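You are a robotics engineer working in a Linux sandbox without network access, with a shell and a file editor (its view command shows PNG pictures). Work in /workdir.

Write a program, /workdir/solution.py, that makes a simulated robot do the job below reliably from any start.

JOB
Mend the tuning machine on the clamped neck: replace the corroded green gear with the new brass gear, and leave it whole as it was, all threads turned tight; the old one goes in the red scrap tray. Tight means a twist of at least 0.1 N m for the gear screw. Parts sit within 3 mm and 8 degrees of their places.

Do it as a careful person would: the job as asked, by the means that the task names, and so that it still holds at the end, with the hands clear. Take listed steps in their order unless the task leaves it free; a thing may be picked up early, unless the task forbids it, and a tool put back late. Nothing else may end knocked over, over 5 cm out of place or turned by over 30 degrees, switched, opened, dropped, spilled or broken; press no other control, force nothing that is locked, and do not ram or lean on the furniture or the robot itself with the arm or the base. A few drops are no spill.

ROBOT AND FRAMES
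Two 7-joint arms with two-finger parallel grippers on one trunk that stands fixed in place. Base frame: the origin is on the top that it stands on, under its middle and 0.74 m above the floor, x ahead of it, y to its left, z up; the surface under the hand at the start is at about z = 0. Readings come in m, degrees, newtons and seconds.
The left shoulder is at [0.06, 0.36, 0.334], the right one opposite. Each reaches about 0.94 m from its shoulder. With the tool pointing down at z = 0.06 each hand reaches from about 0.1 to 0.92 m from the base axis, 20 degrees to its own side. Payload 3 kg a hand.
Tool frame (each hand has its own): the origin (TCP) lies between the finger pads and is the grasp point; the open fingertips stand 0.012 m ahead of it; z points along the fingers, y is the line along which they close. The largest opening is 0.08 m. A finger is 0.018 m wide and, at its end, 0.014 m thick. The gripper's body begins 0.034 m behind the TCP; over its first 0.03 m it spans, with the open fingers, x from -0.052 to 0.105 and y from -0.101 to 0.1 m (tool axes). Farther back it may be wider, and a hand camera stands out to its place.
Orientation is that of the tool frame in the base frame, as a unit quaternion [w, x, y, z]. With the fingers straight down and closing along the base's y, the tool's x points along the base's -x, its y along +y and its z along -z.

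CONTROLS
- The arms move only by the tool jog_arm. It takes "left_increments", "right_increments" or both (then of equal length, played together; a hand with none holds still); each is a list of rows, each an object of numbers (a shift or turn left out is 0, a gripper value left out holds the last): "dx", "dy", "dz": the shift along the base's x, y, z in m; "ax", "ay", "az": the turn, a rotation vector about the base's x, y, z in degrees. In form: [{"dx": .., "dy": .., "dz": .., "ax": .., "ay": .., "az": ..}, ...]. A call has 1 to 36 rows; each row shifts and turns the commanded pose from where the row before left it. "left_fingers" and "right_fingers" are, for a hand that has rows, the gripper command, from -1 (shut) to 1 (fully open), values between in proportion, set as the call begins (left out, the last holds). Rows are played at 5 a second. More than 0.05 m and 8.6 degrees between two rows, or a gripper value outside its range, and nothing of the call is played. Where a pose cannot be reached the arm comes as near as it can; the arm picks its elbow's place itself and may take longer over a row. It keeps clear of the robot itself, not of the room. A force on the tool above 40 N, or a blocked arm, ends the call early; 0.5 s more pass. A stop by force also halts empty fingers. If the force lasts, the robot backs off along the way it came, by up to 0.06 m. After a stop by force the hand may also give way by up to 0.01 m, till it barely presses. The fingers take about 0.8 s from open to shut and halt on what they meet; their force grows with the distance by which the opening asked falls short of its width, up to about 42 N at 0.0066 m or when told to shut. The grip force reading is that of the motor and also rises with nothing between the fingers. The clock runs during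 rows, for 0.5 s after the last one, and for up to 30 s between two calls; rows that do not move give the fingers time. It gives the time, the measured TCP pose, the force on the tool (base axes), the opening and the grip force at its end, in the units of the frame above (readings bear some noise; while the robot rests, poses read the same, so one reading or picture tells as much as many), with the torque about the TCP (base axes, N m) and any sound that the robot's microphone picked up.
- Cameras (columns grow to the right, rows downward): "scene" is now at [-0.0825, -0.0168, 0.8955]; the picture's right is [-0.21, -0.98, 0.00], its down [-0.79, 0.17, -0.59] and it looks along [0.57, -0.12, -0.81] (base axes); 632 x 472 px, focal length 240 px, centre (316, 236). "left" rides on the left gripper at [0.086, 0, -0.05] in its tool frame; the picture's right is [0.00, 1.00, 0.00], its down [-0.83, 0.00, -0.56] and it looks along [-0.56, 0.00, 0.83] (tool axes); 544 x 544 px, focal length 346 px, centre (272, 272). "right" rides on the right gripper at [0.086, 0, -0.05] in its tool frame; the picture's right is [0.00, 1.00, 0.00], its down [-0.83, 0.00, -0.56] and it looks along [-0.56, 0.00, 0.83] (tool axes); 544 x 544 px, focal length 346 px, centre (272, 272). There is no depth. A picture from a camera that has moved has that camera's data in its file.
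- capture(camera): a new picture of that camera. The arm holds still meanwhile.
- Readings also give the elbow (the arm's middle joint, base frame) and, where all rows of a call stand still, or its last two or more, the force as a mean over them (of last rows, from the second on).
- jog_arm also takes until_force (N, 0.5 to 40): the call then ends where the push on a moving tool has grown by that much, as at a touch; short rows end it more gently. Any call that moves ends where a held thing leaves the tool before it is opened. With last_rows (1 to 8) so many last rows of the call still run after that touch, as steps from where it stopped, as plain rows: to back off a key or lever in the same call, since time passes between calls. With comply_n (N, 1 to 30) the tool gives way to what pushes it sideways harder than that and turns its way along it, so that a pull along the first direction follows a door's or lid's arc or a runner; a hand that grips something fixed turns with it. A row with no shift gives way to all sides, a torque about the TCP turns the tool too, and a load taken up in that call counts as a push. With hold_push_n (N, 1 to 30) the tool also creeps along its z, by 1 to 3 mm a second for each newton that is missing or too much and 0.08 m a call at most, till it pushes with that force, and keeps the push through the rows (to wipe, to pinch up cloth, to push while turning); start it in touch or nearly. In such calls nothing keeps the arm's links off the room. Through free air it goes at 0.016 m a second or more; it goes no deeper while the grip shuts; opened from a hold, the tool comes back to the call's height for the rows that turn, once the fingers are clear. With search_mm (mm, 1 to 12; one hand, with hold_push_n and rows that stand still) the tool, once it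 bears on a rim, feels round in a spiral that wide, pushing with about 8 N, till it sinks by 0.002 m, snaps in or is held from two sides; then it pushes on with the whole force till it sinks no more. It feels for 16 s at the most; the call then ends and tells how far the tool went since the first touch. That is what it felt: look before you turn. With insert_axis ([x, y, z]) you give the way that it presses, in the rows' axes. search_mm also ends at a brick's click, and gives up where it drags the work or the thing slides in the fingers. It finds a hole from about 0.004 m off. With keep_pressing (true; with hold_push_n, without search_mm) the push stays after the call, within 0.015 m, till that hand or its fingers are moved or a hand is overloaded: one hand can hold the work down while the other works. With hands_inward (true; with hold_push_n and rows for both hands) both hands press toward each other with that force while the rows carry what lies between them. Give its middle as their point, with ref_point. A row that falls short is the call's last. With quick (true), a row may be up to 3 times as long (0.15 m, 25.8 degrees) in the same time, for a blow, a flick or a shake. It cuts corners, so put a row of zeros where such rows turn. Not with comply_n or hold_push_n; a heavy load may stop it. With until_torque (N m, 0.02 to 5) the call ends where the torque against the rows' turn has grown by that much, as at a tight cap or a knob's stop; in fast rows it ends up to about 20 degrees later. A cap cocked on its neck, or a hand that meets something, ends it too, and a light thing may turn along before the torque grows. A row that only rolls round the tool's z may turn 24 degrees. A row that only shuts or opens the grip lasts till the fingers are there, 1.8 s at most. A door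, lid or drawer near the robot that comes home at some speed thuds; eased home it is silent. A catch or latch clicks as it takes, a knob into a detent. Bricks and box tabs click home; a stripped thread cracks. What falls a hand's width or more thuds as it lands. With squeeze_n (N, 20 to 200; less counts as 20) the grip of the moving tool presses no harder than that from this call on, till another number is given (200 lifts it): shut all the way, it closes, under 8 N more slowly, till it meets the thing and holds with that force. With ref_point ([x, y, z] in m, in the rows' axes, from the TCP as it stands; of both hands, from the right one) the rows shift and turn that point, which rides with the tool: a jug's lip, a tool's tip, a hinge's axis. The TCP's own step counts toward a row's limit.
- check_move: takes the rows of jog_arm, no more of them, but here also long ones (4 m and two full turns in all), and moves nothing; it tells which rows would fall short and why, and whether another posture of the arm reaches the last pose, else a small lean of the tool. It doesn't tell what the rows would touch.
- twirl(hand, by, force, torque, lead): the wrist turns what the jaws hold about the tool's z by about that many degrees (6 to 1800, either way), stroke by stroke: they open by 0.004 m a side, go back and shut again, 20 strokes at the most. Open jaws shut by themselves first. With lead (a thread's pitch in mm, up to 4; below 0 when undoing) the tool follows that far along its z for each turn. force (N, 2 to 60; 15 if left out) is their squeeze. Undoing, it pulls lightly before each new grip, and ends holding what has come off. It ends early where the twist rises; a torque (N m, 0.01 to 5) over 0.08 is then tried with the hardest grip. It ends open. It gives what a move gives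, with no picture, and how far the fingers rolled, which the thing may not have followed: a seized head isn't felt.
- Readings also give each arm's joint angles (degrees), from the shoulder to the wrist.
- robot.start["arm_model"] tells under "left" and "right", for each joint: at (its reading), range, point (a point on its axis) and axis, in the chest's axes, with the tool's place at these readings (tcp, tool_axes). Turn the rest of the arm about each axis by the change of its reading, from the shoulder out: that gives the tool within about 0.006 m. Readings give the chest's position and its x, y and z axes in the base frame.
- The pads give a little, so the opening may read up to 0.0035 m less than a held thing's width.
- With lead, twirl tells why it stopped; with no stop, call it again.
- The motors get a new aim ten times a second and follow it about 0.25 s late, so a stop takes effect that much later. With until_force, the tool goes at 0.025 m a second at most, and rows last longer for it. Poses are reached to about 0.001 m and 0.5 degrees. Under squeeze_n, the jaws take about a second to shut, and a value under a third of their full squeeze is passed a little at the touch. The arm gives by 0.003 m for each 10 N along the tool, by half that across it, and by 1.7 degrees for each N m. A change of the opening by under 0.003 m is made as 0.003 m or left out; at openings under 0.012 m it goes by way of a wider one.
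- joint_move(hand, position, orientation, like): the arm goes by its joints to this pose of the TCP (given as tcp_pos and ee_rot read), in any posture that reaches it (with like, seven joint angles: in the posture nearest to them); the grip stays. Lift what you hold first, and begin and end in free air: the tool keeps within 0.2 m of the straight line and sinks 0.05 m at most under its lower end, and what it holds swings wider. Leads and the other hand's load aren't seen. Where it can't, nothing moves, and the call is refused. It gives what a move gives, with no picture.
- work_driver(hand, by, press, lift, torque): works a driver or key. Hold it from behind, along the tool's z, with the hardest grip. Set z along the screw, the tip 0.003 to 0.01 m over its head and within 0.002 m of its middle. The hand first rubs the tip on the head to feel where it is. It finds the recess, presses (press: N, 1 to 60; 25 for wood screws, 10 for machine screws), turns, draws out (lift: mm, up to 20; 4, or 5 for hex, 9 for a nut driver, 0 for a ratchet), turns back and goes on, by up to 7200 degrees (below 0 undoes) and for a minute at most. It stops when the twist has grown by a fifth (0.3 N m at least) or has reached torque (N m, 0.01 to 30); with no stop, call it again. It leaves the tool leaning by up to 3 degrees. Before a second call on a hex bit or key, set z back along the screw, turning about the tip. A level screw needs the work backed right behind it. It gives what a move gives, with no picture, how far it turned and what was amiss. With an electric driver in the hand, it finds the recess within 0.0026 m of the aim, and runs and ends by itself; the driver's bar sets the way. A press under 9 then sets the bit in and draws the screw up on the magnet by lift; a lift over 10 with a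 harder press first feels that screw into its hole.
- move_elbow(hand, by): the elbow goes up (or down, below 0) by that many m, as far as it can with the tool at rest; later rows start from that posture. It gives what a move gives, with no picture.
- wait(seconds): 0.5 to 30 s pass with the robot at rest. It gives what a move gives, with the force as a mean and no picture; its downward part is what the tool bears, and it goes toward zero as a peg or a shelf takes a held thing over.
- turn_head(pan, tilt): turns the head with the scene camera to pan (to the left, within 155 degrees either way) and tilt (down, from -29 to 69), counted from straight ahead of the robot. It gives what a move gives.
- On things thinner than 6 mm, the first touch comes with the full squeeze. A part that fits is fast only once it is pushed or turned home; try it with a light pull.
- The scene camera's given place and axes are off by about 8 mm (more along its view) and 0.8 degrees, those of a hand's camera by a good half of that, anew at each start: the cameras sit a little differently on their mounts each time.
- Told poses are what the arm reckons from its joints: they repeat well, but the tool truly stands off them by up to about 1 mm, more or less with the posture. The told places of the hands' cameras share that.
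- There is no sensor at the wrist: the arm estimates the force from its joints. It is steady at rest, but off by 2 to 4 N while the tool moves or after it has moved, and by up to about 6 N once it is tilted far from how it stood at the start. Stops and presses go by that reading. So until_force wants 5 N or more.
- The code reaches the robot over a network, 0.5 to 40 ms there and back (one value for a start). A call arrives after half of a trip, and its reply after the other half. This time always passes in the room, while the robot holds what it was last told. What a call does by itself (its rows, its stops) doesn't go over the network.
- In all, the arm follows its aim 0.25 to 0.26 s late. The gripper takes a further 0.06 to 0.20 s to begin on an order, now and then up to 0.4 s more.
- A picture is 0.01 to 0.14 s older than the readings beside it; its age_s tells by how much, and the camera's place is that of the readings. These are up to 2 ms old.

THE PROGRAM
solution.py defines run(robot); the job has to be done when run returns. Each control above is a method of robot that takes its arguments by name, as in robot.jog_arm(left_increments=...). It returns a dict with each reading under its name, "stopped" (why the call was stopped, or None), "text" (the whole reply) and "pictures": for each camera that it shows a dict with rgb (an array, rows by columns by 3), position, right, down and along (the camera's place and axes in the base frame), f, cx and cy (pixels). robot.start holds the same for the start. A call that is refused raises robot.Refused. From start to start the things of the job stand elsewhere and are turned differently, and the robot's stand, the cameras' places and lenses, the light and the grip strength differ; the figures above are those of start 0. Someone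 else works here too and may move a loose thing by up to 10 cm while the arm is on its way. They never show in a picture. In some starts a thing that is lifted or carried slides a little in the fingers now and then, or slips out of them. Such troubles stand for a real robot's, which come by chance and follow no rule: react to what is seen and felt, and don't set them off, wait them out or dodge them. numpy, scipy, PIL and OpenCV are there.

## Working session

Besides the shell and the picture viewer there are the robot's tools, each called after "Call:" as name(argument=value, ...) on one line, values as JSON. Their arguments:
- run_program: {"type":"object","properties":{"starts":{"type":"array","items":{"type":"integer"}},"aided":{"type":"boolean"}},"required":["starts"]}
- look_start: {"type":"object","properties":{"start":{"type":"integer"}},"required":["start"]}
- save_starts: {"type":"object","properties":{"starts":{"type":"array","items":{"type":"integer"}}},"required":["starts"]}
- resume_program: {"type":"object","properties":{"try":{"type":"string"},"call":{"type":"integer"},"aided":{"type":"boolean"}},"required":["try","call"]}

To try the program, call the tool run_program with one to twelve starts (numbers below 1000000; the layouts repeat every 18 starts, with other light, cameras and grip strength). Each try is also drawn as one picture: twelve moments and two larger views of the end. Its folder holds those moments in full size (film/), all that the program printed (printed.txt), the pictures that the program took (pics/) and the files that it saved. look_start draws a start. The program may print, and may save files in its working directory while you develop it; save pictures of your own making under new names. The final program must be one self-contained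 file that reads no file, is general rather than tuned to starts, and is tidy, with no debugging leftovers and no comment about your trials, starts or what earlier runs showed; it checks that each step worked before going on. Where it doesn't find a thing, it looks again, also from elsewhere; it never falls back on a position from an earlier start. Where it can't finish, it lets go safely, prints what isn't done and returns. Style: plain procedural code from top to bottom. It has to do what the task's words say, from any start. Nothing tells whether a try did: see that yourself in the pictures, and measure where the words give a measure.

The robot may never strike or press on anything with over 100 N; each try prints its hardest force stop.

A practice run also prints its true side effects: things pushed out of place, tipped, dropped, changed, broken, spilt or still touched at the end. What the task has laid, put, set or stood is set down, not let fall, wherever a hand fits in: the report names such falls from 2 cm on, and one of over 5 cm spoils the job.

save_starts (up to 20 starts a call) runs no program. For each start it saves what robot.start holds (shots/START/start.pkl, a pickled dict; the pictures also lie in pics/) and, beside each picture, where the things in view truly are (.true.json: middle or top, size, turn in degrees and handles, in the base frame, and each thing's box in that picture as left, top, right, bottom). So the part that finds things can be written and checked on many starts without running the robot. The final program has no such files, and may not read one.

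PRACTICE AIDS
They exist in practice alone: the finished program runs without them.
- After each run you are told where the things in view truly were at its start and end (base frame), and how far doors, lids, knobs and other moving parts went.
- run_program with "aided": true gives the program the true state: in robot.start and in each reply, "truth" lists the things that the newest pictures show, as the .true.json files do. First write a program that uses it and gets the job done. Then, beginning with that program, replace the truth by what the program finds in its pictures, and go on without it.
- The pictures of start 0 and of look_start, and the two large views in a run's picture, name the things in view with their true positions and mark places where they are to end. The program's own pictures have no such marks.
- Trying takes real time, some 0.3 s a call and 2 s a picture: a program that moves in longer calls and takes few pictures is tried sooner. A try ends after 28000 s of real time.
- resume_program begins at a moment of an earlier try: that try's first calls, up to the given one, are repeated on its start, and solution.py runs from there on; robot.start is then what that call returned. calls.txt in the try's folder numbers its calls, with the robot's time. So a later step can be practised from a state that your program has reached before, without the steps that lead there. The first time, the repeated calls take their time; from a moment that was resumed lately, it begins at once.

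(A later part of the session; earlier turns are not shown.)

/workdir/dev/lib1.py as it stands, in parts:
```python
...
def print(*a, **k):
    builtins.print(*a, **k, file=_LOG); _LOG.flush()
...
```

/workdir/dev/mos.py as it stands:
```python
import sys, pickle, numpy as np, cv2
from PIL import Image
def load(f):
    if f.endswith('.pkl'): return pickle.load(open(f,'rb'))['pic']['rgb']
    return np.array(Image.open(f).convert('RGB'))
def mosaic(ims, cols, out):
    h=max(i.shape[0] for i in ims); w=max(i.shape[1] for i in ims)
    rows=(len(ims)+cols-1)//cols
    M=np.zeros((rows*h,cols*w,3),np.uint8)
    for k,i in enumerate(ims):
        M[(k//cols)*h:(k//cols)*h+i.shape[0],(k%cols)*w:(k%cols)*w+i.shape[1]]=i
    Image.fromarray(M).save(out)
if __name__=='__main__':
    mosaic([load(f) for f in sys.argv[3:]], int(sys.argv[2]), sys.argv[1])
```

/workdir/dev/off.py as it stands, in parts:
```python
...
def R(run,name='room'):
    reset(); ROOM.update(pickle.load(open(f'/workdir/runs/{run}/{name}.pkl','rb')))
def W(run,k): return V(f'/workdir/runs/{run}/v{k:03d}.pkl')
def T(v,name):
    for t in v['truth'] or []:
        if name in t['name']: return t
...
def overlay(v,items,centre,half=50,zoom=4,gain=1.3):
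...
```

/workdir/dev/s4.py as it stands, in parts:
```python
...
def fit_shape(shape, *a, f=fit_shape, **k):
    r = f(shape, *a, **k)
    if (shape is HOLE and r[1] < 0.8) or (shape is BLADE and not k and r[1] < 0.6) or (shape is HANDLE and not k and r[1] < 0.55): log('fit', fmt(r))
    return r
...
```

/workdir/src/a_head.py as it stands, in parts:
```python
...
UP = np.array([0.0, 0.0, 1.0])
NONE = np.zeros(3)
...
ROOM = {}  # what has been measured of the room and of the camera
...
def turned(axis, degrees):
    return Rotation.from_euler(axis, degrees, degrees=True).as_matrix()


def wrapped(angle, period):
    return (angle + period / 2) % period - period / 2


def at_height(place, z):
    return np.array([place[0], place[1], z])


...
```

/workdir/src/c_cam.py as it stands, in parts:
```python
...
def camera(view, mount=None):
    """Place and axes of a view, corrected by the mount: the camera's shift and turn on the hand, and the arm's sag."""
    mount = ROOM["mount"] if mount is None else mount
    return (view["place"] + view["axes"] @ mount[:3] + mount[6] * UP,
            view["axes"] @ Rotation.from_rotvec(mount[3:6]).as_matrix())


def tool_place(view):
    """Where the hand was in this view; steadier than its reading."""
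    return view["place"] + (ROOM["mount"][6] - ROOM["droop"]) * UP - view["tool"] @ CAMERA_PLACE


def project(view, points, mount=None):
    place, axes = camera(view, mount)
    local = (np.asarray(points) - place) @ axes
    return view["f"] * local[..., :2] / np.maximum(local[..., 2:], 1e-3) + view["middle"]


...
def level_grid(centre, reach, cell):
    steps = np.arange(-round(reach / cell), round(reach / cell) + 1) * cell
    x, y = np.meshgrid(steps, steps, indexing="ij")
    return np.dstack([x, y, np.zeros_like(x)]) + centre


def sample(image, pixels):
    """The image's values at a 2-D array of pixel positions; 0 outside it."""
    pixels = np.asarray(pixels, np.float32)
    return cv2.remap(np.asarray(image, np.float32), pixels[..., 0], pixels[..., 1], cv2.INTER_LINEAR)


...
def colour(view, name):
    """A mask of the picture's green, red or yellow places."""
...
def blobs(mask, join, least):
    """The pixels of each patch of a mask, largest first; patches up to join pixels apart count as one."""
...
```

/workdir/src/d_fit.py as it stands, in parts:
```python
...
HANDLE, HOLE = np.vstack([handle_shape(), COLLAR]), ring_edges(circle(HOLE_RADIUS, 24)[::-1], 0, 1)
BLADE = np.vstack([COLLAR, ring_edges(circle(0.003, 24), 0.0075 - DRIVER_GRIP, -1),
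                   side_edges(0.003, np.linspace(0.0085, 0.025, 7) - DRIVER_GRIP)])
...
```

```bash
cd /workdir; export OMP_NUM_THREADS=1 OPENBLAS_NUM_THREADS=1; cat > dev/dset.py <<'E'
exec(open('/workdir/dev/off.py').read())
tips=[];heads=[]
for d in sorted(glob.glob('/workdir/runs/0[345]*_start*')):
    run=d.split('/')[-1]
    if not os.path.exists(d+'/room.pkl'): continue
    try: R(run)
    except Exception as e: continue
    if 'origin' not in ROOM: continue
    fs=sorted(glob.glob(d+'/v[0-9][0-9][0-9].pkl'))
    prev=None
    for f in fs[-45:]:
        x=pickle.load(open(f,'rb'))
        t=[t for t in x.get('truth') or [] if 'screwdriver' in t['name']]
        if not t: prev=None; continue
        t=t[0]; p=np.array(x['pose'][0]); k=int(f[-7:-4]); c=np.array(t['centre'])
        loc=(p-ROOM['origin'])[:2]
        if 0.022<(x.get('gap') or 0)<0.028 and abs(p[2]-0.243)<0.006 and np.linalg.norm(loc-[-0.335,-0.091])<0.03:
            tilt=np.degrees(np.arccos(-x['pose'][1][2,2]))
            tips.append((run,k,round(tilt),(c-p)[2]-0.0775,t['tilt']))
        cam=np.array(x['pic']['position'])
        if (x.get('gap') or 0)>0.07 and abs(c[2]-0.082)<0.003 and cam[2]<0.4 and abs(cam[0]-c[0])<0.02 and abs(abs(cam[1]-c[1])-0.03)<0.015:
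            if prev==k-1: heads.append((run,k-1,t['yaw'],c))
            prev=k
pickle.dump((tips,heads),open('/workdir/dev/dset.pkl','wb'))
print(len(tips),len(heads))
import collections
print(collections.Counter(t[2] for t in tips)); print(np.sort([round(t[3]*1e3) for t in tips]))
E
python dev/dset.py
```

```text
240 160
Counter({10: 151, 30: 60, 0: 25, 11: 3, 31: 1})
[-136 -136 -136 -135 -135 -135 -135 -131 -131 -130 -130 -130 -130 -130 -130 -130 -130 -130 -130 -130 -130 -130 -130 -130 -130 -130 -130 -130 -130 -130 -130 -130 -130
 -130 -130 -130 -130 -130 -130 -130 -130 -130 -130 -130 -130 -130 -130 -130 -130 -130 -130 -130 -130 -130 -130 -130 -130 -130 -130 -130 -129 -129 -129 -129 -129 -129
 -129 -129 -129 -129 -129 -129 -129 -129 -129 -129 -129 -129 -129 -129 -129 -129 -129 -129 -129 -129 -129 -129 -129 -129 -129 -129 -129 -129 -129 -129 -129 -129 -129
 -129 -129 -129 -129 -129 -129 -129 -129 -129 -129 -129 -129 -129 -129 -129 -129 -129 -129 -129 -129 -129 -129 -129 -129 -129 -129 -129 -129 -129 -129 -129 -129 -129
 -129 -129 -129 -129 -129 -129 -129 -129 -129 -129 -129 -129 -129 -129 -129 -129 -129 -129 -129 -129 -129 -129 -129 -129 -129 -129 -129 -129 -129 -129 -129 -129 -129
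 -129 -129 -129 -129 -129 -129 -129 -129 -129 -129 -129 -128 -128 -128 -128 -128 -128 -128 -128 -128 -128 -128 -128 -128 -128 -128 -128 -128 -128 -128 -128 -128 -128
 -128 -128 -128 -128 -128 -128 -128 -128 -128 -128 -128 -128 -128 -128 -128 -128 -128 -128 -128 -128 -128 -128 -128 -128 -128 -128 -128 -128 -128 -128 -128 -128 -128
 -128 -128 -128 -128 -127 -127 -127 -127 -127]
```

```bash
cd /workdir; export OMP_NUM_THREADS=1 OPENBLAS_NUM_THREADS=1; cat > dev/_a.py <<'E'
exec(open('/workdir/dev/off.py').read())
tips,heads=pickle.load(open('/workdir/dev/dset.pkl','rb'))
import matplotlib
run='053_start114'; R(run)
ims=[]
for k0 in (82,85):
    vs=[W(run,k0),W(run,k0+1)]
    p0=np.array(T(vs[0],'screwdriver')['centre'])+ROOM['offset']; p0[2]=0.133
    out=[]
    for h in range(0,60,5):
        pose,s=fit_shape(HANDLE,vs,(p0,turned('z',h)),(0.003,0.003,0),NONE); 
        pb,sb=fit_shape(HANDLE,vs,(p0,turned('z',h)),(0.01,0.01,0),NONE,blur=0.002)
        out.append((h,round(s,2),round(sb,2)))
        if h==30: best=pose
    print(out)
    ims+=[overlay(v,[(HANDLE,best)],best[0],half=50,zoom=4) for v in vs]
ims2=[]
for run,k in [('053_start114',87)]+[(t[0],t[1]) for t in tips if t[2]==10][:150:50]:
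    R(run); v=W(run,k); y=np.degrees(np.arctan2(-v['tool'][0,1],v['tool'][1,1]))
    pose=(tool_place(v),turned('z',y+30))
    ims2.append(overlay(v,[(HANDLE,pose)],pose[0]-0.0*UP,half=200,zoom=1,gain=1.8))
cv2.imwrite('/workdir/pics/d114.png',np.vstack([np.hstack(ims),np.hstack(ims2)])[...,::-1])
E
sed -i '/matplotlib/d' dev/_a.py; python dev/_a.py
```

```text
[(0, np.float64(0.56), np.float64(0.76)), (5, np.float64(0.56), np.float64(0.75)), (10, np.float64(0.59), np.float64(0.74)), (15, np.float64(0.6), np.float64(0.74)), (20, np.float64(0.62), np.float64(0.75)), (25, np.float64(0.61), np.float64(0.74)), (30, np.float64(0.62), np.float64(0.75)), (35, np.float64(0.61), np.float64(0.75)), (40, np.float64(0.62), np.float64(0.75)), (45, np.float64(0.6), np.float64(0.75)), (50, np.float64(0.58), np.float64(0.75)), (55, np.float64(0.56), np.float64(0.75))]
[(0, np.float64(0.56), np.float64(0.74)), (5, np.float64(0.57), np.float64(0.73)), (10, np.float64(0.59), np.float64(0.73)), (15, np.float64(0.61), np.float64(0.74)), (20, np.float64(0.63), np.float64(0.75)), (25, np.float64(0.62), np.float64(0.74)), (30, np.float64(0.62), np.float64(0.75)), (35, np.float64(0.62), np.float64(0.75)), (40, np.float64(0.62), np.float64(0.75)), (45, np.float64(0.6), np.float64(0.75)), (50, np.float64(0.59), np.float64(0.75)), (55, np.float64(0.57), np.float64(0.74))]
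```

View /workdir/pics/d114.png

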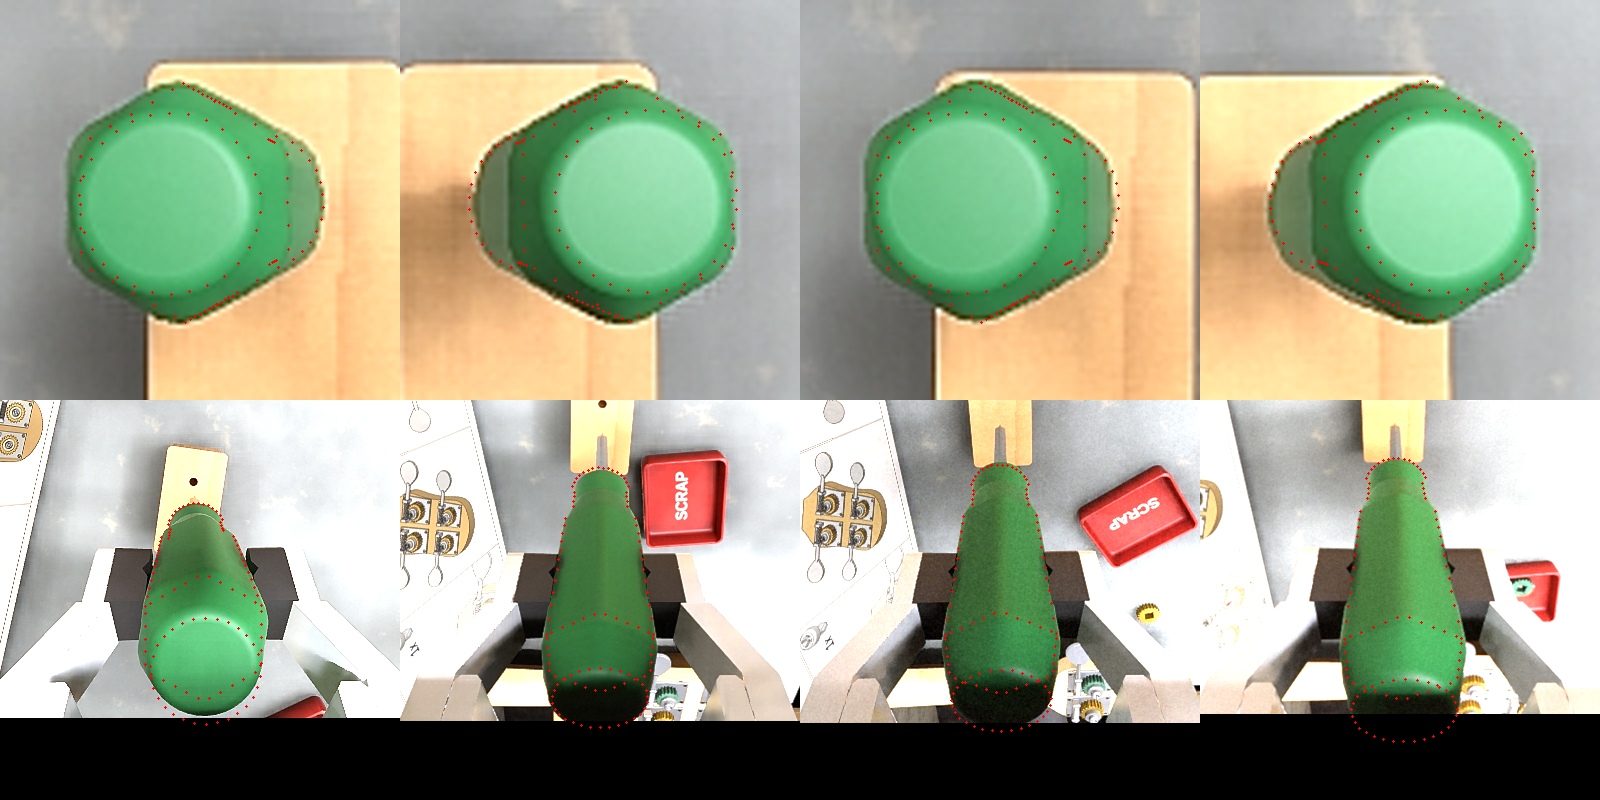

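```bash
cd /workdir; export OMP_NUM_THREADS=1 OPENBLAS_NUM_THREADS=1; cat > dev/_a.py <<'E'
exec(open('/workdir/dev/off.py').read())
tips,heads=pickle.load(open('/workdir/dev/dset.pkl','rb'))
def hexagon(views,place,z):
    grid=level_grid(at_height(place,z),0.03,0.00025)
    inside=np.prod([sample(colour(v,'green'),project(v,grid)) for v in views],0)>0.5
    b=blobs(inside,3,100)
    if not b: return None
    px=b[0].astype(int); pts=grid[px[:,1],px[:,0]]
    mid=pts.mean(0); w=(pts-mid)[:,0]+1j*(pts-mid)[:,1]
    m=(w**6).mean()/(np.abs(w)**6).mean()
    return mid,np.degrees(np.angle(-m))/6,abs(m),len(pts)*0.25**2
for z in (0.145,0.149):
  out=[]
  for run,k,yaw,c in heads:
    R(run); vs=[W(run,k),W(run,k+1)]
    p=np.mean([camera(v)[0] for v in vs],0)
    r=hexagon(vs,p,z)
    d=(r[0]-c-ROOM['offset'])*1e3
    out.append((wrapped(r[1]-yaw-30,60),r[2],r[3],d[0],d[1]))
  o=np.array(out); print(z); print(np.percentile(o,[0,2,10,50,90,98,100],axis=0).round(2))
  for h,x in zip(heads,o):
    if abs(x[0])>5: print(h[:3],x)
E
time python dev/_a.py
```

```text
0.145
[[ -5.05   0.07 603.19  -2.31  -1.93]
 [ -3.34   0.07 605.6   -2.18  -1.58]
 [ -1.99   0.09 610.74  -1.69  -1.04]
 [ -0.45   0.11 623.94  -0.45  -0.44]
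 [  1.1    0.14 633.88   0.63   0.76]
 [  1.81   0.15 639.07   1.43   1.2 ]
 [  2.99   0.17 641.69   1.68   1.77]]
('038_start49', 81, -180.0) [ -5.0504   0.0683 623.      -0.8171  -0.8466]
0.149
[[ -2.22   0.12 571.81  -2.47  -2.05]
 [ -1.26   0.13 580.    -2.33  -1.66]
 [ -0.68   0.14 586.37  -1.78  -1.21]
 [  0.16   0.15 596.19  -0.49  -0.63]
 [  0.95   0.16 604.7    0.73   0.68]
 [  1.33   0.17 606.69   1.54   1.47]
 [  2.03   0.18 614.5    1.79   1.87]]
real	0m5.488s
user	0m5.079s
sys	0m0.381s
```

```bash
cd /workdir; export OMP_NUM_THREADS=1 OPENBLAS_NUM_THREADS=1; cat > dev/_b.py <<'E'
exec(open('/workdir/dev/off.py').read())
tips,heads=pickle.load(open('/workdir/dev/dset.pkl','rb'))
# profile of the handle from silhouettes: half width across the jaws (flats), by height, in unslid views
prof={}
zs=np.arange(-0.064,0.032,0.002)
for tilt in (0,10):
  rows=[]
  for run,k,t,L,tt in [x for x in tips if x[2]==tilt and abs(x[3]+0.129)<0.001][:30]:
    R(run); v=W(run,k); y=np.degrees(np.arctan2(-v['tool'][0,1],v['tool'][1,1])); A=turned('z',y)
    ys=np.arange(-0.02,0.02,0.0001)
    g=tool_place(v)+ys[None,:,None]*A[:,1]+zs[:,None,None]*UP
    m=sample(colour(v,'green'),project(v,g))
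    rows.append(m.sum(1)*0.05)
  print(tilt,' '.join('%d:%.1f'%(round(z*1e3),w) for z,w in zip(zs,np.median(rows,0))))
ims=[]
for run,k,*_ in [x for x in tips if x[2]==0][:1]+[x for x in tips if x[2]==30][::25]:
    R(run); v=W(run,k); ims.append(np.clip(v['rgb'][120:,140:400]*1.5,0,255).astype(np.uint8))
cv2.imwrite('/workdir/pics/d114.png',cv2.resize(np.hstack(ims),None,fx=1.6,fy=1.6)[...,::-1])
E
python dev/_b.py
```

```text
0 -64:11.8 -62:11.8 -60:12.0 -58:11.8 -56:11.8 -54:11.5 -52:11.4 -50:11.2 -48:11.2 -46:11.4 -44:11.9 -42:12.3 -40:12.7 -38:13.2 -36:13.7 -34:13.9 -32:14.0 -30:14.0 -28:14.0 -26:14.0 -24:14.0 -22:14.0 -20:14.0 -18:13.9 -16:13.9 -14:13.6 -12:13.7 -10:14.2 -8:14.3 -6:13.7 -4:13.7 -2:13.7 0:13.7 2:14.3 4:14.1 6:14.1 8:14.2 10:14.1 12:14.0 14:14.0 16:13.7 18:12.8 20:11.9 22:10.8 24:0.0 26:0.0 28:0.0 30:0.0
10 -64:11.9 -62:12.0 -60:12.0 -58:11.9 -56:11.8 -54:11.7 -52:11.5 -50:11.4 -48:11.5 -46:11.8 -44:12.4 -42:12.8 -40:13.3 -38:13.7 -36:13.9 -34:14.0 -32:14.0 -30:14.0 -28:14.0 -26:14.0 -24:13.9 -22:13.9 -20:14.0 -18:13.7 -16:13.5 -14:13.5 -12:14.0 -10:14.4 -8:13.9 -6:13.7 -4:13.8 -2:13.9 0:14.0 2:14.4 4:14.5 6:14.5 8:14.6 10:14.5 12:14.3 14:14.1 16:13.5 18:12.7 20:12.0 22:11.2 24:8.6 26:0.2 28:0.0 30:0.0
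```

```bash
cd /workdir; export OMP_NUM_THREADS=1 OPENBLAS_NUM_THREADS=1; cat > dev/_b.py <<'E'
exec(open('/workdir/dev/off.py').read())
tips,heads=pickle.load(open('/workdir/dev/dset.pkl','rb'))
out=[]
for run,k,t,L,tt in tips:
    if t==0: continue
    R(run); v=W(run,k); y=np.degrees(np.arctan2(-v['tool'][0,1],v['tool'][1,1])); A=turned('z',y)
    hs=np.arange(-0.01,0.04,0.00025)
    rim=tool_place(v)+0.009*A[:,0]+hs[:,None]*UP
    px=project(v,rim[None]); g=sample(colour(v,'green'),px)[0]>0.5
    lim=hs[px[0,:,1]<543].max()
    out.append((t,(hs[g].max()-0.155-L)*1e3,(lim-hs[g].max())*1e3,g[:np.flatnonzero(g)[-1]].mean(),L*1e3))
    if abs(out[-1][1])>3.5: print(run,k,np.round(out[-1],2))
o=np.array(out)
for t in (10,30): print(t); print(np.percentile(o[abs(o[:,0]-t)<3],[0,2,10,50,90,98,100],axis=0).round(2))
print(o[o[:,4]<-133])
E
python dev/_b.py
```

```text
033_start0 32 [  10.    -6.3    5.     1.  -128.7]
035_start0 26 [  10.     -7.05    5.      0.97 -128.2 ]
035_start0 29 [  10.     -8.3     6.25    1.   -128.2 ]
035_start0 30 [  10.     -7.95    5.5     1.   -127.8 ]
035_start18 31 [  10.     -5.25    1.25    0.98 -129.5 ]
035_start18 34 [  10.     -4.45    0.25    0.97 -129.3 ]
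035_start18 35 [  10.     -4.75    0.25    0.94 -129.  ]
035_start18 36 [  10.     -7.25    2.25    1.   -128.5 ]
035_start24 27 [  30.    -12.9    -0.25    1.   -129.6 ]
035_start24 31 [  30.    -13.4    -0.25    1.   -129.1 ]
035_start24 32 [  30.    -12.6    -0.25    1.   -129.9 ]
035_start24 33 [  30.    -13.     -0.25    1.   -129.5 ]
035_start24 34 [  30.    -13.4    -0.25    1.   -129.1 ]
035_start24 35 [  30.    -12.5    -0.25    1.   -130.  ]
035_start24 36 [  30.    -12.8    -0.25    1.   -129.7 ]
035_start24 37 [  30.    -12.6    -0.25    1.   -129.9 ]
035_start24 38 [  30.    -13.5    -0.25    1.   -129.  ]
035_start24 39 [  30.    -12.6    -0.25    1.   -129.9 ]
035_start24 40 [  30.    -13.2    -0.25    1.   -129.3 ]
035_start24 41 [  30.    -13.3    -0.25    1.   -129.2 ]
035_start24 42 [  30.    -13.5    -0.25    1.   -129.  ]
035_start24 43 [  30.    -12.4    -0.25    1.   -130.1 ]
035_start24 44 [  30.    -12.8    -0.25    1.   -129.7 ]
035_start24 45 [  30.    -12.5    -0.25    1.   -130.  ]
035_start24 46 [  30.    -13.7    -0.25    1.   -128.8 ]
035_start24 47 [  30.    -13.2    -0.25    1.   -129.3 ]
035_start24 48 [  30.    -13.7    -0.25    1.   -128.8 ]
035_start24 49 [  30.    -13.4    -0.25    1.   -129.1 ]
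035_start24 50 [  30.    -12.8    -0.25    1.   -129.7 ]
035_start24 51 [  30.    -13.1    -0.25    1.   -129.4 ]
035_start24 52 [  30.    -13.1    -0.25    1.   -129.4 ]
035_start24 53 [  30.    -13.2    -0.25    1.   -129.3 ]
035_start24 54 [  30.    -13.     -0.25    1.   -129.5 ]
035_start24 55 [  30.    -13.5    -0.25    1.   -129.  ]
035_start24 56 [  30.    -12.7    -0.25    1.   -129.8 ]
037_start11 29 [  10.     -8.      5.75    1.   -128.5 ]
037_start11 33 [  10.     -7.55    6.      1.   -129.2 ]
037_start17 30 [  10.    -9.     0.     1.  -128.5]
037_start17 33 [  10.    -8.9    0.     1.  -128.6]
037_start24 29 [  30.    -13.2    -0.25    1.   -129.3 ]
037_start24 33 [  30.    -13.1    -0.25    1.   -129.4 ]
037_start24 40 [  30.    -13.1    -0.25    1.   -129.4 ]
037_start24 43 [  30.    -13.     -0.25    1.   -129.5 ]
037_start29 28 [  10.   -14.6    0.     1.  -128.4]
037_start29 31 [  10.   -14.4    0.     1.  -128.6]
037_start3 32 [  10.     -6.8    -0.25    1.   -129.2 ]
037_start3 36 [  10.     -7.2    -0.25    1.   -128.8 ]
037_start42 30 [  30.    -4.1    0.     1.  -128.4]
037_start7 31 [  10.     -7.75    8.      1.   -129.  ]
037_start7 35 [  10.     -4.6     4.75    1.   -128.9 ]
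037_start9 33 [  10.     -5.55    1.5     0.97 -130.2 ]
037_start9 37 [  10.     -6.3     1.75    1.   -129.7 ]
038_start43 78 [  10.   -10.4    0.     1.  -129.1]
038_start43 81 [  10.   -10.1    0.     1.  -129.4]
038_start44 78 [  10.    -6.3    0.     1.  -129.2]
038_start44 81 [  10.    -5.7    0.     1.  -129.8]
038_start45 87 [  10.    -7.2    6.5    1.  -129.3]
038_start46 77 [  11.    -6.     0.     1.  -128.5]
038_start46 80 [  10.    -5.6    0.     1.  -128.9]
038_start47 76 [  10.     -6.      3.5     0.97 -129.  ]
038_start47 79 [  10.     -6.75    4.25    1.   -129.  ]
038_start48 80 [  10.     -4.9    -0.25    1.   -129.6 ]
038_start48 83 [  10.     -5.65    0.      1.   -129.1 ]
038_start49 83 [  10.     -9.75    0.      1.   -128.  ]
038_start49 87 [  10.     -9.55    0.      1.   -128.2 ]
038_start50 76 [  10.    -4.5    0.     1.  -128.5]
038_start50 80 [  10.   -4.    0.    1. -129.]
038_start51 84 [  10.     -3.95    0.      1.   -128.8 ]
038_start51 87 [  10.     -4.6     1.25    0.94 -129.4 ]
038_start52 76 [  10.    -6.5    0.     1.  -129. ]
038_start52 80 [  10.    -6.4    0.     1.  -129.1]
038_start53 80 [  10.     -5.      3.75    1.   -128.5 ]
038_start54 81 [  10.     -6.25    0.      1.   -130.  ]
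038_start54 85 [  10.     -6.15    0.      1.   -130.1 ]
040_start3 30 [  10.     -6.4    -0.25    1.   -129.6 ]
040_start44 31 [  10.    -6.3    0.     1.  -129.2]
040_start44 32 [  10.    -6.     0.     1.  -129.5]
040_start44 45 [  10.    -6.2    0.     1.  -129.3]
040_start45 74 [  10.     -4.6     4.25    0.96 -129.9 ]
040_start45 75 [  10.     -6.35    6.      1.   -129.9 ]
040_start45 79 [  10.     -7.25    6.      1.   -129.  ]
040_start45 94 [  10.     -5.35    4.5     1.   -129.4 ]
040_start54 59 [  10.    -8.6    0.     1.  -127.9]
040_start54 60 [  10.    -8.5    0.     1.  -128. ]
040_start54 71 [  10.    -7.5    0.     1.  -129. ]
040_start54 72 [  10.    -7.6    0.     1.  -128.9]
040_start54 86 [  10.    -7.6    0.     1.  -128.9]
040_start54 87 [  10.    -7.9    0.     1.  -128.6]
040_start54 99 [  10.    -7.5    0.     1.  -129. ]
040_start54 100 [  10.    -8.2    0.     1.  -128.3]
041_start26 30 [  10.     -4.85    0.      1.   -128.4 ]
041_start26 31 [  10.     -4.25    0.      1.   -129.  ]
041_start26 43 [  10.     -3.65    0.      1.   -129.6 ]
041_start26 44 [  10.     -3.95    0.      1.   -129.3 ]
041_start26 57 [  10.     -4.45    0.      1.   -128.8 ]
041_start26 58 [  10.     -4.35    0.      1.   -128.9 ]
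041_start47 44 [  10.    -7.2    4.5    1.  -128.8]
041_start47 57 [  10.    -5.9    4.     1.  -129.6]
041_start47 58 [  10.     -6.95    4.25    1.   -128.8 ]
041_start47 70 [  10.    -7.5    5.     1.  -129. ]
041_start47 71 [  10.     -6.95    4.25    0.98 -128.8 ]
041_start54 31 [  10.    -8.4    0.     1.  -128.6]
041_start54 32 [  10.    -8.2    0.     1.  -128.8]
041_start54 45 [  10.    -9.1    0.     1.  -127.9]
041_start54 46 [  10.    -8.6    0.     1.  -128.4]
041_start54 60 [  10.    -9.5    0.     1.  -127.5]
041_start54 61 [  10.    -9.5    0.     1.  -127.5]
043_start24 82 [  30.   -12.1    0.     1.  -130.4]
043_start24 85 [  30.   -13.1    0.     1.  -129.4]
043_start24 88 [  30.   -12.4    0.     1.  -130.1]
043_start55 75 [  10.     -3.95   -0.25    1.   -129.8 ]
043_start55 78 [  10.     -4.85   -0.25    1.   -128.9 ]
043_start56 82 [  10.    -7.8    0.     1.  -128.2]
043_start56 86 [  10.    -8.1    0.     1.  -127.9]
043_start58 83 [  10.     -6.65   -0.25    1.   -129.1 ]
043_start58 87 [  10.     -7.15   -0.25    1.   -128.6 ]
043_start59 74 [  10.    -11.9    -0.25    1.   -128.6 ]
043_start59 77 [  10.    -11.8    -0.25    1.   -128.7 ]
043_start61 75 [  10.     -7.8     2.75    1.   -128.7 ]
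043_start61 79 [  10.     -6.75    2.5     1.   -129.5 ]
043_start61 82 [  10.     -7.3     2.25    1.   -128.7 ]
043_start63 86 [  11.   -10.7    0.     1.  -129.3]
043_start63 90 [  10.   -10.5    0.     1.  -129.5]
043_start65 78 [  10.     -8.65   -0.25    1.   -129.1 ]
043_start65 82 [  10.     -8.95   -0.25    1.   -128.8 ]
043_start72 81 [  10.     -6.25    5.      1.   -129.5 ]
043_start72 84 [  10.     -5.6     4.25    1.   -129.4 ]
043_start8 86 [  10.     -7.45   -0.25    1.   -127.3 ]
043_start8 90 [  10.     -6.95   -0.25    1.   -127.8 ]
047_start61 14 [  10.     -7.55    2.5     1.   -128.7 ]
047_start61 17 [  10.     -8.05    2.5     1.   -128.2 ]
048_start73 78 [  10.     -5.15   -0.25    1.   -129.1 ]
048_start73 81 [  10.     -5.05   -0.25    1.   -129.2 ]
048_start74 80 [  10.     -9.25   -0.25    1.   -128.5 ]
048_start74 83 [  10.     -9.55   -0.25    1.   -128.2 ]
048_start75 85 [  10.     -3.55   -0.25    1.   -128.7 ]
048_start76 91 [  10.    -4.2    9.     1.  -128.3]
048_start76 94 [  10.    -4.4    9.5    1.  -128.6]
048_start76 98 [  10.     -4.9     9.5     0.98 -128.1 ]
048_start77 77 [  10.   -15.5    0.     1.  -129. ]
048_start77 81 [  10.   -15.9    0.     1.  -128.6]
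048_start77 88 [  10.   -15.9    0.     1.  -128.6]
048_start77 92 [  10.   -15.     0.     1.  -129.5]
048_start78 83 [  30.     -8.1    -0.25    1.   -131.4 ]
048_start78 87 [  30.     -8.6    -0.25    1.   -130.9 ]
048_start79 81 [  10.     -7.85    5.75    1.   -128.9 ]
048_start79 84 [  10.     -7.65    5.25    1.   -128.6 ]
048_start81 79 [  10.     -7.85    3.25    1.   -128.4 ]
048_start81 82 [  10.     -7.1     2.25    1.   -128.4 ]
048_start82 82 [  10.     -4.25    0.25    1.   -129.  ]
048_start82 85 [  10.    -4.3    0.     1.  -128.7]
048_start83 86 [  10.    -14.95    0.      1.   -128.8 ]
048_start83 89 [  10.    -15.15    0.      1.   -128.6 ]
048_start84 85 [  10.     -8.55    0.      1.   -127.7 ]
048_start84 89 [  10.     -8.25    0.      1.   -128.  ]
053_start101 83 [  10.    -7.7    0.     1.  -128.8]
053_start101 87 [  10.    -7.9    0.     1.  -128.6]
053_start102 83 [  10.    -5.7    0.     1.  -128.3]
053_start102 86 [  10.    -5.4    0.     1.  -128.6]
053_start104 83 [  10.    -6.5    0.     1.  -129. ]
053_start104 86 [  10.    -6.2    0.     1.  -129.3]
053_start108 83 [  10.     -6.05    6.5     1.   -129.7 ]
053_start108 87 [  10.     -6.1     6.25    1.   -129.4 ]
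053_start110 98 [  10.    -6.2    7.5    1.  -130.3]
053_start110 102 [  10.     -6.25    6.75    1.   -129.5 ]
053_start110 108 [  10.    -6.     7.5    1.  -130.5]
053_start112 84 [  10.     -5.4    -0.25    1.   -128.6 ]
053_start112 88 [  10.     -5.2    -0.25    1.   -128.8 ]
053_start115 79 [  10.    -7.3    2.5    1.  -127.7]
053_start115 83 [  10.    -6.7    2.5    1.  -128.3]
053_start130 76 [  10.     -5.35    0.      1.   -127.9 ]
053_start130 80 [  10.     -6.15    0.      1.   -127.1 ]
053_start97 76 [  10.    -9.4    0.     1.  -130.1]
053_start97 79 [  10.    -9.8    0.     1.  -129.7]
053_start99 81 [  10.    -7.1    6.5    1.  -129.4]
053_start99 85 [  10.     -6.3     5.5     0.96 -129.2 ]
10
[[  10.    -15.9    -0.25    0.84 -130.5 ]
 [  10.    -15.14   -0.25    0.88 -130.1 ]
 [  10.     -9.69   -0.25    0.98 -129.7 ]
 [  10.     -6.5     0.      1.   -128.9 ]
 [  10.     -3.58    5.75    1.   -128.  ]
 [  10.     -0.89    7.97    1.   -127.51]
 [  11.     -0.25    9.5     1.   -127.1 ]]
30
[[  30.    -13.7    -0.25    1.   -131.4 ]
 [  30.    -13.66   -0.25    1.   -130.8 ]
 [  30.    -13.4    -0.25    1.   -130.  ]
 [  30.    -12.5    -0.25    1.   -129.1 ]
 [  30.     -0.6     0.25    1.   -127.8 ]
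 [  30.     -0.42    0.75    1.   -127.4 ]
 [  31.      0.05    1.75    1.   -127.1 ]]
[]
```

```bash
cd /workdir; export OMP_NUM_THREADS=1 OPENBLAS_NUM_THREADS=1; cat > dev/_b.py <<'E'
exec(open('/workdir/dev/off.py').read())
tips,heads=pickle.load(open('/workdir/dev/dset.pkl','rb'))
out=[]
sel=[x for x in tips if x[2]<20][::3]+[x for x in tips if x[2]>20 and x[0]!='035_start24']+[x for x in tips if x[3]<-0.133]
for run,k,t,L,tt in sel:
    R(run); v=W(run,k); y=np.degrees(np.arctan2(-v['tool'][0,1],v['tool'][1,1])); A=turned('z',y)
    r=[]
    for dz in (0,0.006,-0.006,-0.012,-0.018,-0.024):
        pose,_=fit_shape(BLADE,[v],(tool_place(v)+(L+0.129+dz)*UP,A),NONE,(1.5,4,0),blur=0.001)
        pose,s=fit_shape(BLADE,[v],pose,(0.0005,0.0003,0.0015),(0.6,0.8,0))
        r.append(s)
    out.append((t,*r))
o=np.array(out); pickle.dump((sel,o),open('/workdir/dev/_o.pkl','wb'))
for t in (0,10,30):
    a=o[abs(o[:,0]-t)<3]; print(t,len(a),'score',np.percentile(a[:,1],[0,10,50]).round(2)); print(np.percentile(a[:,1:2]-a[:,2:],[0,10,50,90],axis=0).round(2))
E
time python dev/_b.py; grep -h "to yaw" runs/0{43_start24,48_start78,38_start42,37_start24}/log.txt | cut -c12-150 | sed 's/   */ /g'
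```

```text
0 15 score [0.71 0.72 0.76]
[[0.1  0.06 0.24 0.22 0.24]
 [0.18 0.07 0.26 0.25 0.29]
 [0.22 0.13 0.28 0.28 0.66]
 [0.23 0.16 0.31 0.39 0.69]]
10 52 score [0.59 0.64 0.69]
[[-0.   -0.01  0.11  0.24  0.22]
 [ 0.05  0.03  0.13  0.26  0.24]
 [ 0.11  0.09  0.18  0.3   0.31]
 [ 0.16  0.13  0.28  0.33  0.35]]
30 34 score [0.29 0.41 0.57]
[[-0.02 -0.17 -0.19 -0.23 -0.24]
 [ 0.01 -0.02  0.05 -0.03 -0.07]
 [ 0.03  0.    0.11  0.19  0.18]
 [ 0.05  0.04  0.21  0.26  0.29]]
 to yaw 87 tw [-10 -14 -10 -3 18 24] sd 0.058 Fz [7 7] z [204.9 204.4]
 to yaw 140 tw [-28 -19] sd 0.049 Fz [-3 -3] z [242.9 243.1]
 to yaw 67 tw [ -8 -13 -21 -26 -6 0] sd 0.047 Fz [4 2] z [206.4 205.6]
 to yaw -40 tw [-10 -11 -10 -13 0 1 -3 -1 -6 6 18 10 16 13 11 11 12] sd 0.055 Fz [10 7] z [206.1 206.3]
 to yaw 103 tw [-6 1 8 13 38] sd 0.051 Fz [ 7 10] z [204.1 204. ]
real	1m43.894s
user	1m44.239s
sys	0m0.955s
grep: runs/038_start42/log.txt: No such file or directory
```

```bash
cd /workdir; for d in runs/048_start* runs/053_start*; do echo "${d##*/} $(grep -h "to yaw" $d/log.txt | cut -c12-150 | sed 's/   */ /g; s/Fz.*//; s/to yaw//; s/\[ /[/; s/tw //' | head -2| tr '\n' '|')"; done
```

```text
048_start73   141 [22 24] sd 0.036 |  45 [18 18 19 33 30 34 38 49] sd 0.042 |
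048_start74   140 [16 37] sd 0.041 |  85 [31 36 38 56] sd 0.057 |
048_start75   141 [-12 -15] sd 0.040 |  106 [-3 5 9] sd 0.029 |
048_start76   140 [7 5] sd 0.043 |  69 [14 5 0 4 25 28] sd 0.052 |
048_start77   140 [2 11] sd 0.037 |  -40 [5 4 4 3 7 6 5 4 5 2 0 5 11 18 27] sd 0.054 |
048_start78   140 [-28 -19] sd 0.049 |  67 [-8 -13 -21 -26 -6 0] sd 0.047 |
048_start79   140 [-1 -1] sd 0.066 |  105 [-4 13 28] sd 0.051 |
048_start80   140 [-2 -6] sd 0.036 |  67 [-2 -4 -4 -4 11 28] sd 0.069 |
048_start81   141 [6 7] sd 0.037 |  85 [3 9 17 40] sd 0.050 |
048_start82   140 [1 5] sd 0.097 |  77 [9 2 12 12 37] sd 0.071 |
048_start83   140 [17 18] sd 0.098 |  79 [10 26 20 36 47] sd 0.099 |
048_start84   141 [9 8] sd 0.036 |  -4 [6 3 5 5 -4 2 9 11 0 6 21 40] sd 0.039 |
053_start101   141 [9 3] sd 0.039 |  95 [19 18 36] sd 0.046 |
053_start102   140 [-3 -2] sd 0.060 |  105 [2 12 26] sd 0.076 |
053_start104   141 [-16 -12] sd 0.090 |  89 [-10 -8 -1 15] sd 0.084 |
053_start106   141 [13 9] sd 0.036 |  87 [20 10 30 37] sd 0.030 |
053_start108   141 [-13 -16] sd 0.029 |  49 [-8 -18 -21 -21 -17 2 11] sd 0.043 |
053_start110   141 [18 10] sd 0.050 |  -40 [14 14 17 14 15 20 12 12 16 12 12 14 8 15 14] sd 0.075 |
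053_start112   140 [-4 -3] sd 0.035 |  83 [9 3 14 23] sd 0.061 |
053_start114   141 [-28 -17] sd 0.113 |  76 [-12 -13 -7 -7 4] sd 0.098 |
053_start115   141 [-6 -6] sd 0.061 |  83 [-8 -10 9 22] sd 0.066 |
053_start130   140 [4 -1] sd 0.030 |  59 [9 11 10 8 16 26] sd 0.036 |
053_start97   141 [11 10] sd 0.053 |  61 [8 8 -2 -3 36 27] sd 0.058 |
053_start99   141 [-1 12] sd 0.034 |  69 [8 9 7 4 19 37] sd 0.055 |
```

```bash
cd /workdir; for d in runs/048_start* runs/053_start*; do echo -n "${d##*start}:$(grep -m1 GRIP $d/log.txt | awk '{print $NF}') "; done; echo; cat dev/sub.py; cp -r src dev/src_053; grep -n "HANDLE\b\|handle_shape\|COLLAR\|LEAST_SCORE\[\"driver\"\]" src/*.py
```

```text
73:23.1 74:45.3 75:30.9 76:38.4 77:26.8 78:21.9 79:25.3 80:36.1 81:31.8 82:43.8 83:19.6 84:43.4 101:31.1 102:36.0 104:30.9 106:33.0 108:39.5 110:33.2 112:42.2 114:24.2 115:36.2 130:22.2 97:44.9 99:42.9 
def sub(f,a,b):
    f='/workdir/'+f; s=open(f).read(); assert s.count(a)==1,(f,a,s.count(a)); open(f,'w').write(s.replace(a,b))
def between(f,a,b,new):
    f='/workdir/'+f; s=open(f).read(); i=s.index(a); j=s.index(b,i) if b else len(s); open(f,'w').write(s[:i]+new+s[j:])
src/d_fit.py:44:def handle_shape():
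src/d_fit.py:55:COLLAR = ring_edges(circle(0.0123, 36), -0.0575, -1)
src/d_fit.py:56:HANDLE, HOLE = np.vstack([handle_shape(), COLLAR]), ring_edges(circle(HOLE_RADIUS, 24)[::-1], 0, 1)
src/d_fit.py:57:BLADE = np.vstack([COLLAR, ring_edges(circle(0.003, 24), 0.0075 - DRIVER_GRIP, -1),
src/j_driver.py:24:            pose, _ = fit_shape(HANDLE, views, pose, (0.01, 0.01, 0), (0, 0, 30), blur=0.002)
src/j_driver.py:25:            pose, score = fit_shape(HANDLE, views, pose, (0.002, 0.002, 0), (0, 0, 15))
src/j_driver.py:26:            if score > LEAST_SCORE["driver"]:
src/j_driver.py:74:    if score > LEAST_SCORE["driver"]:
```

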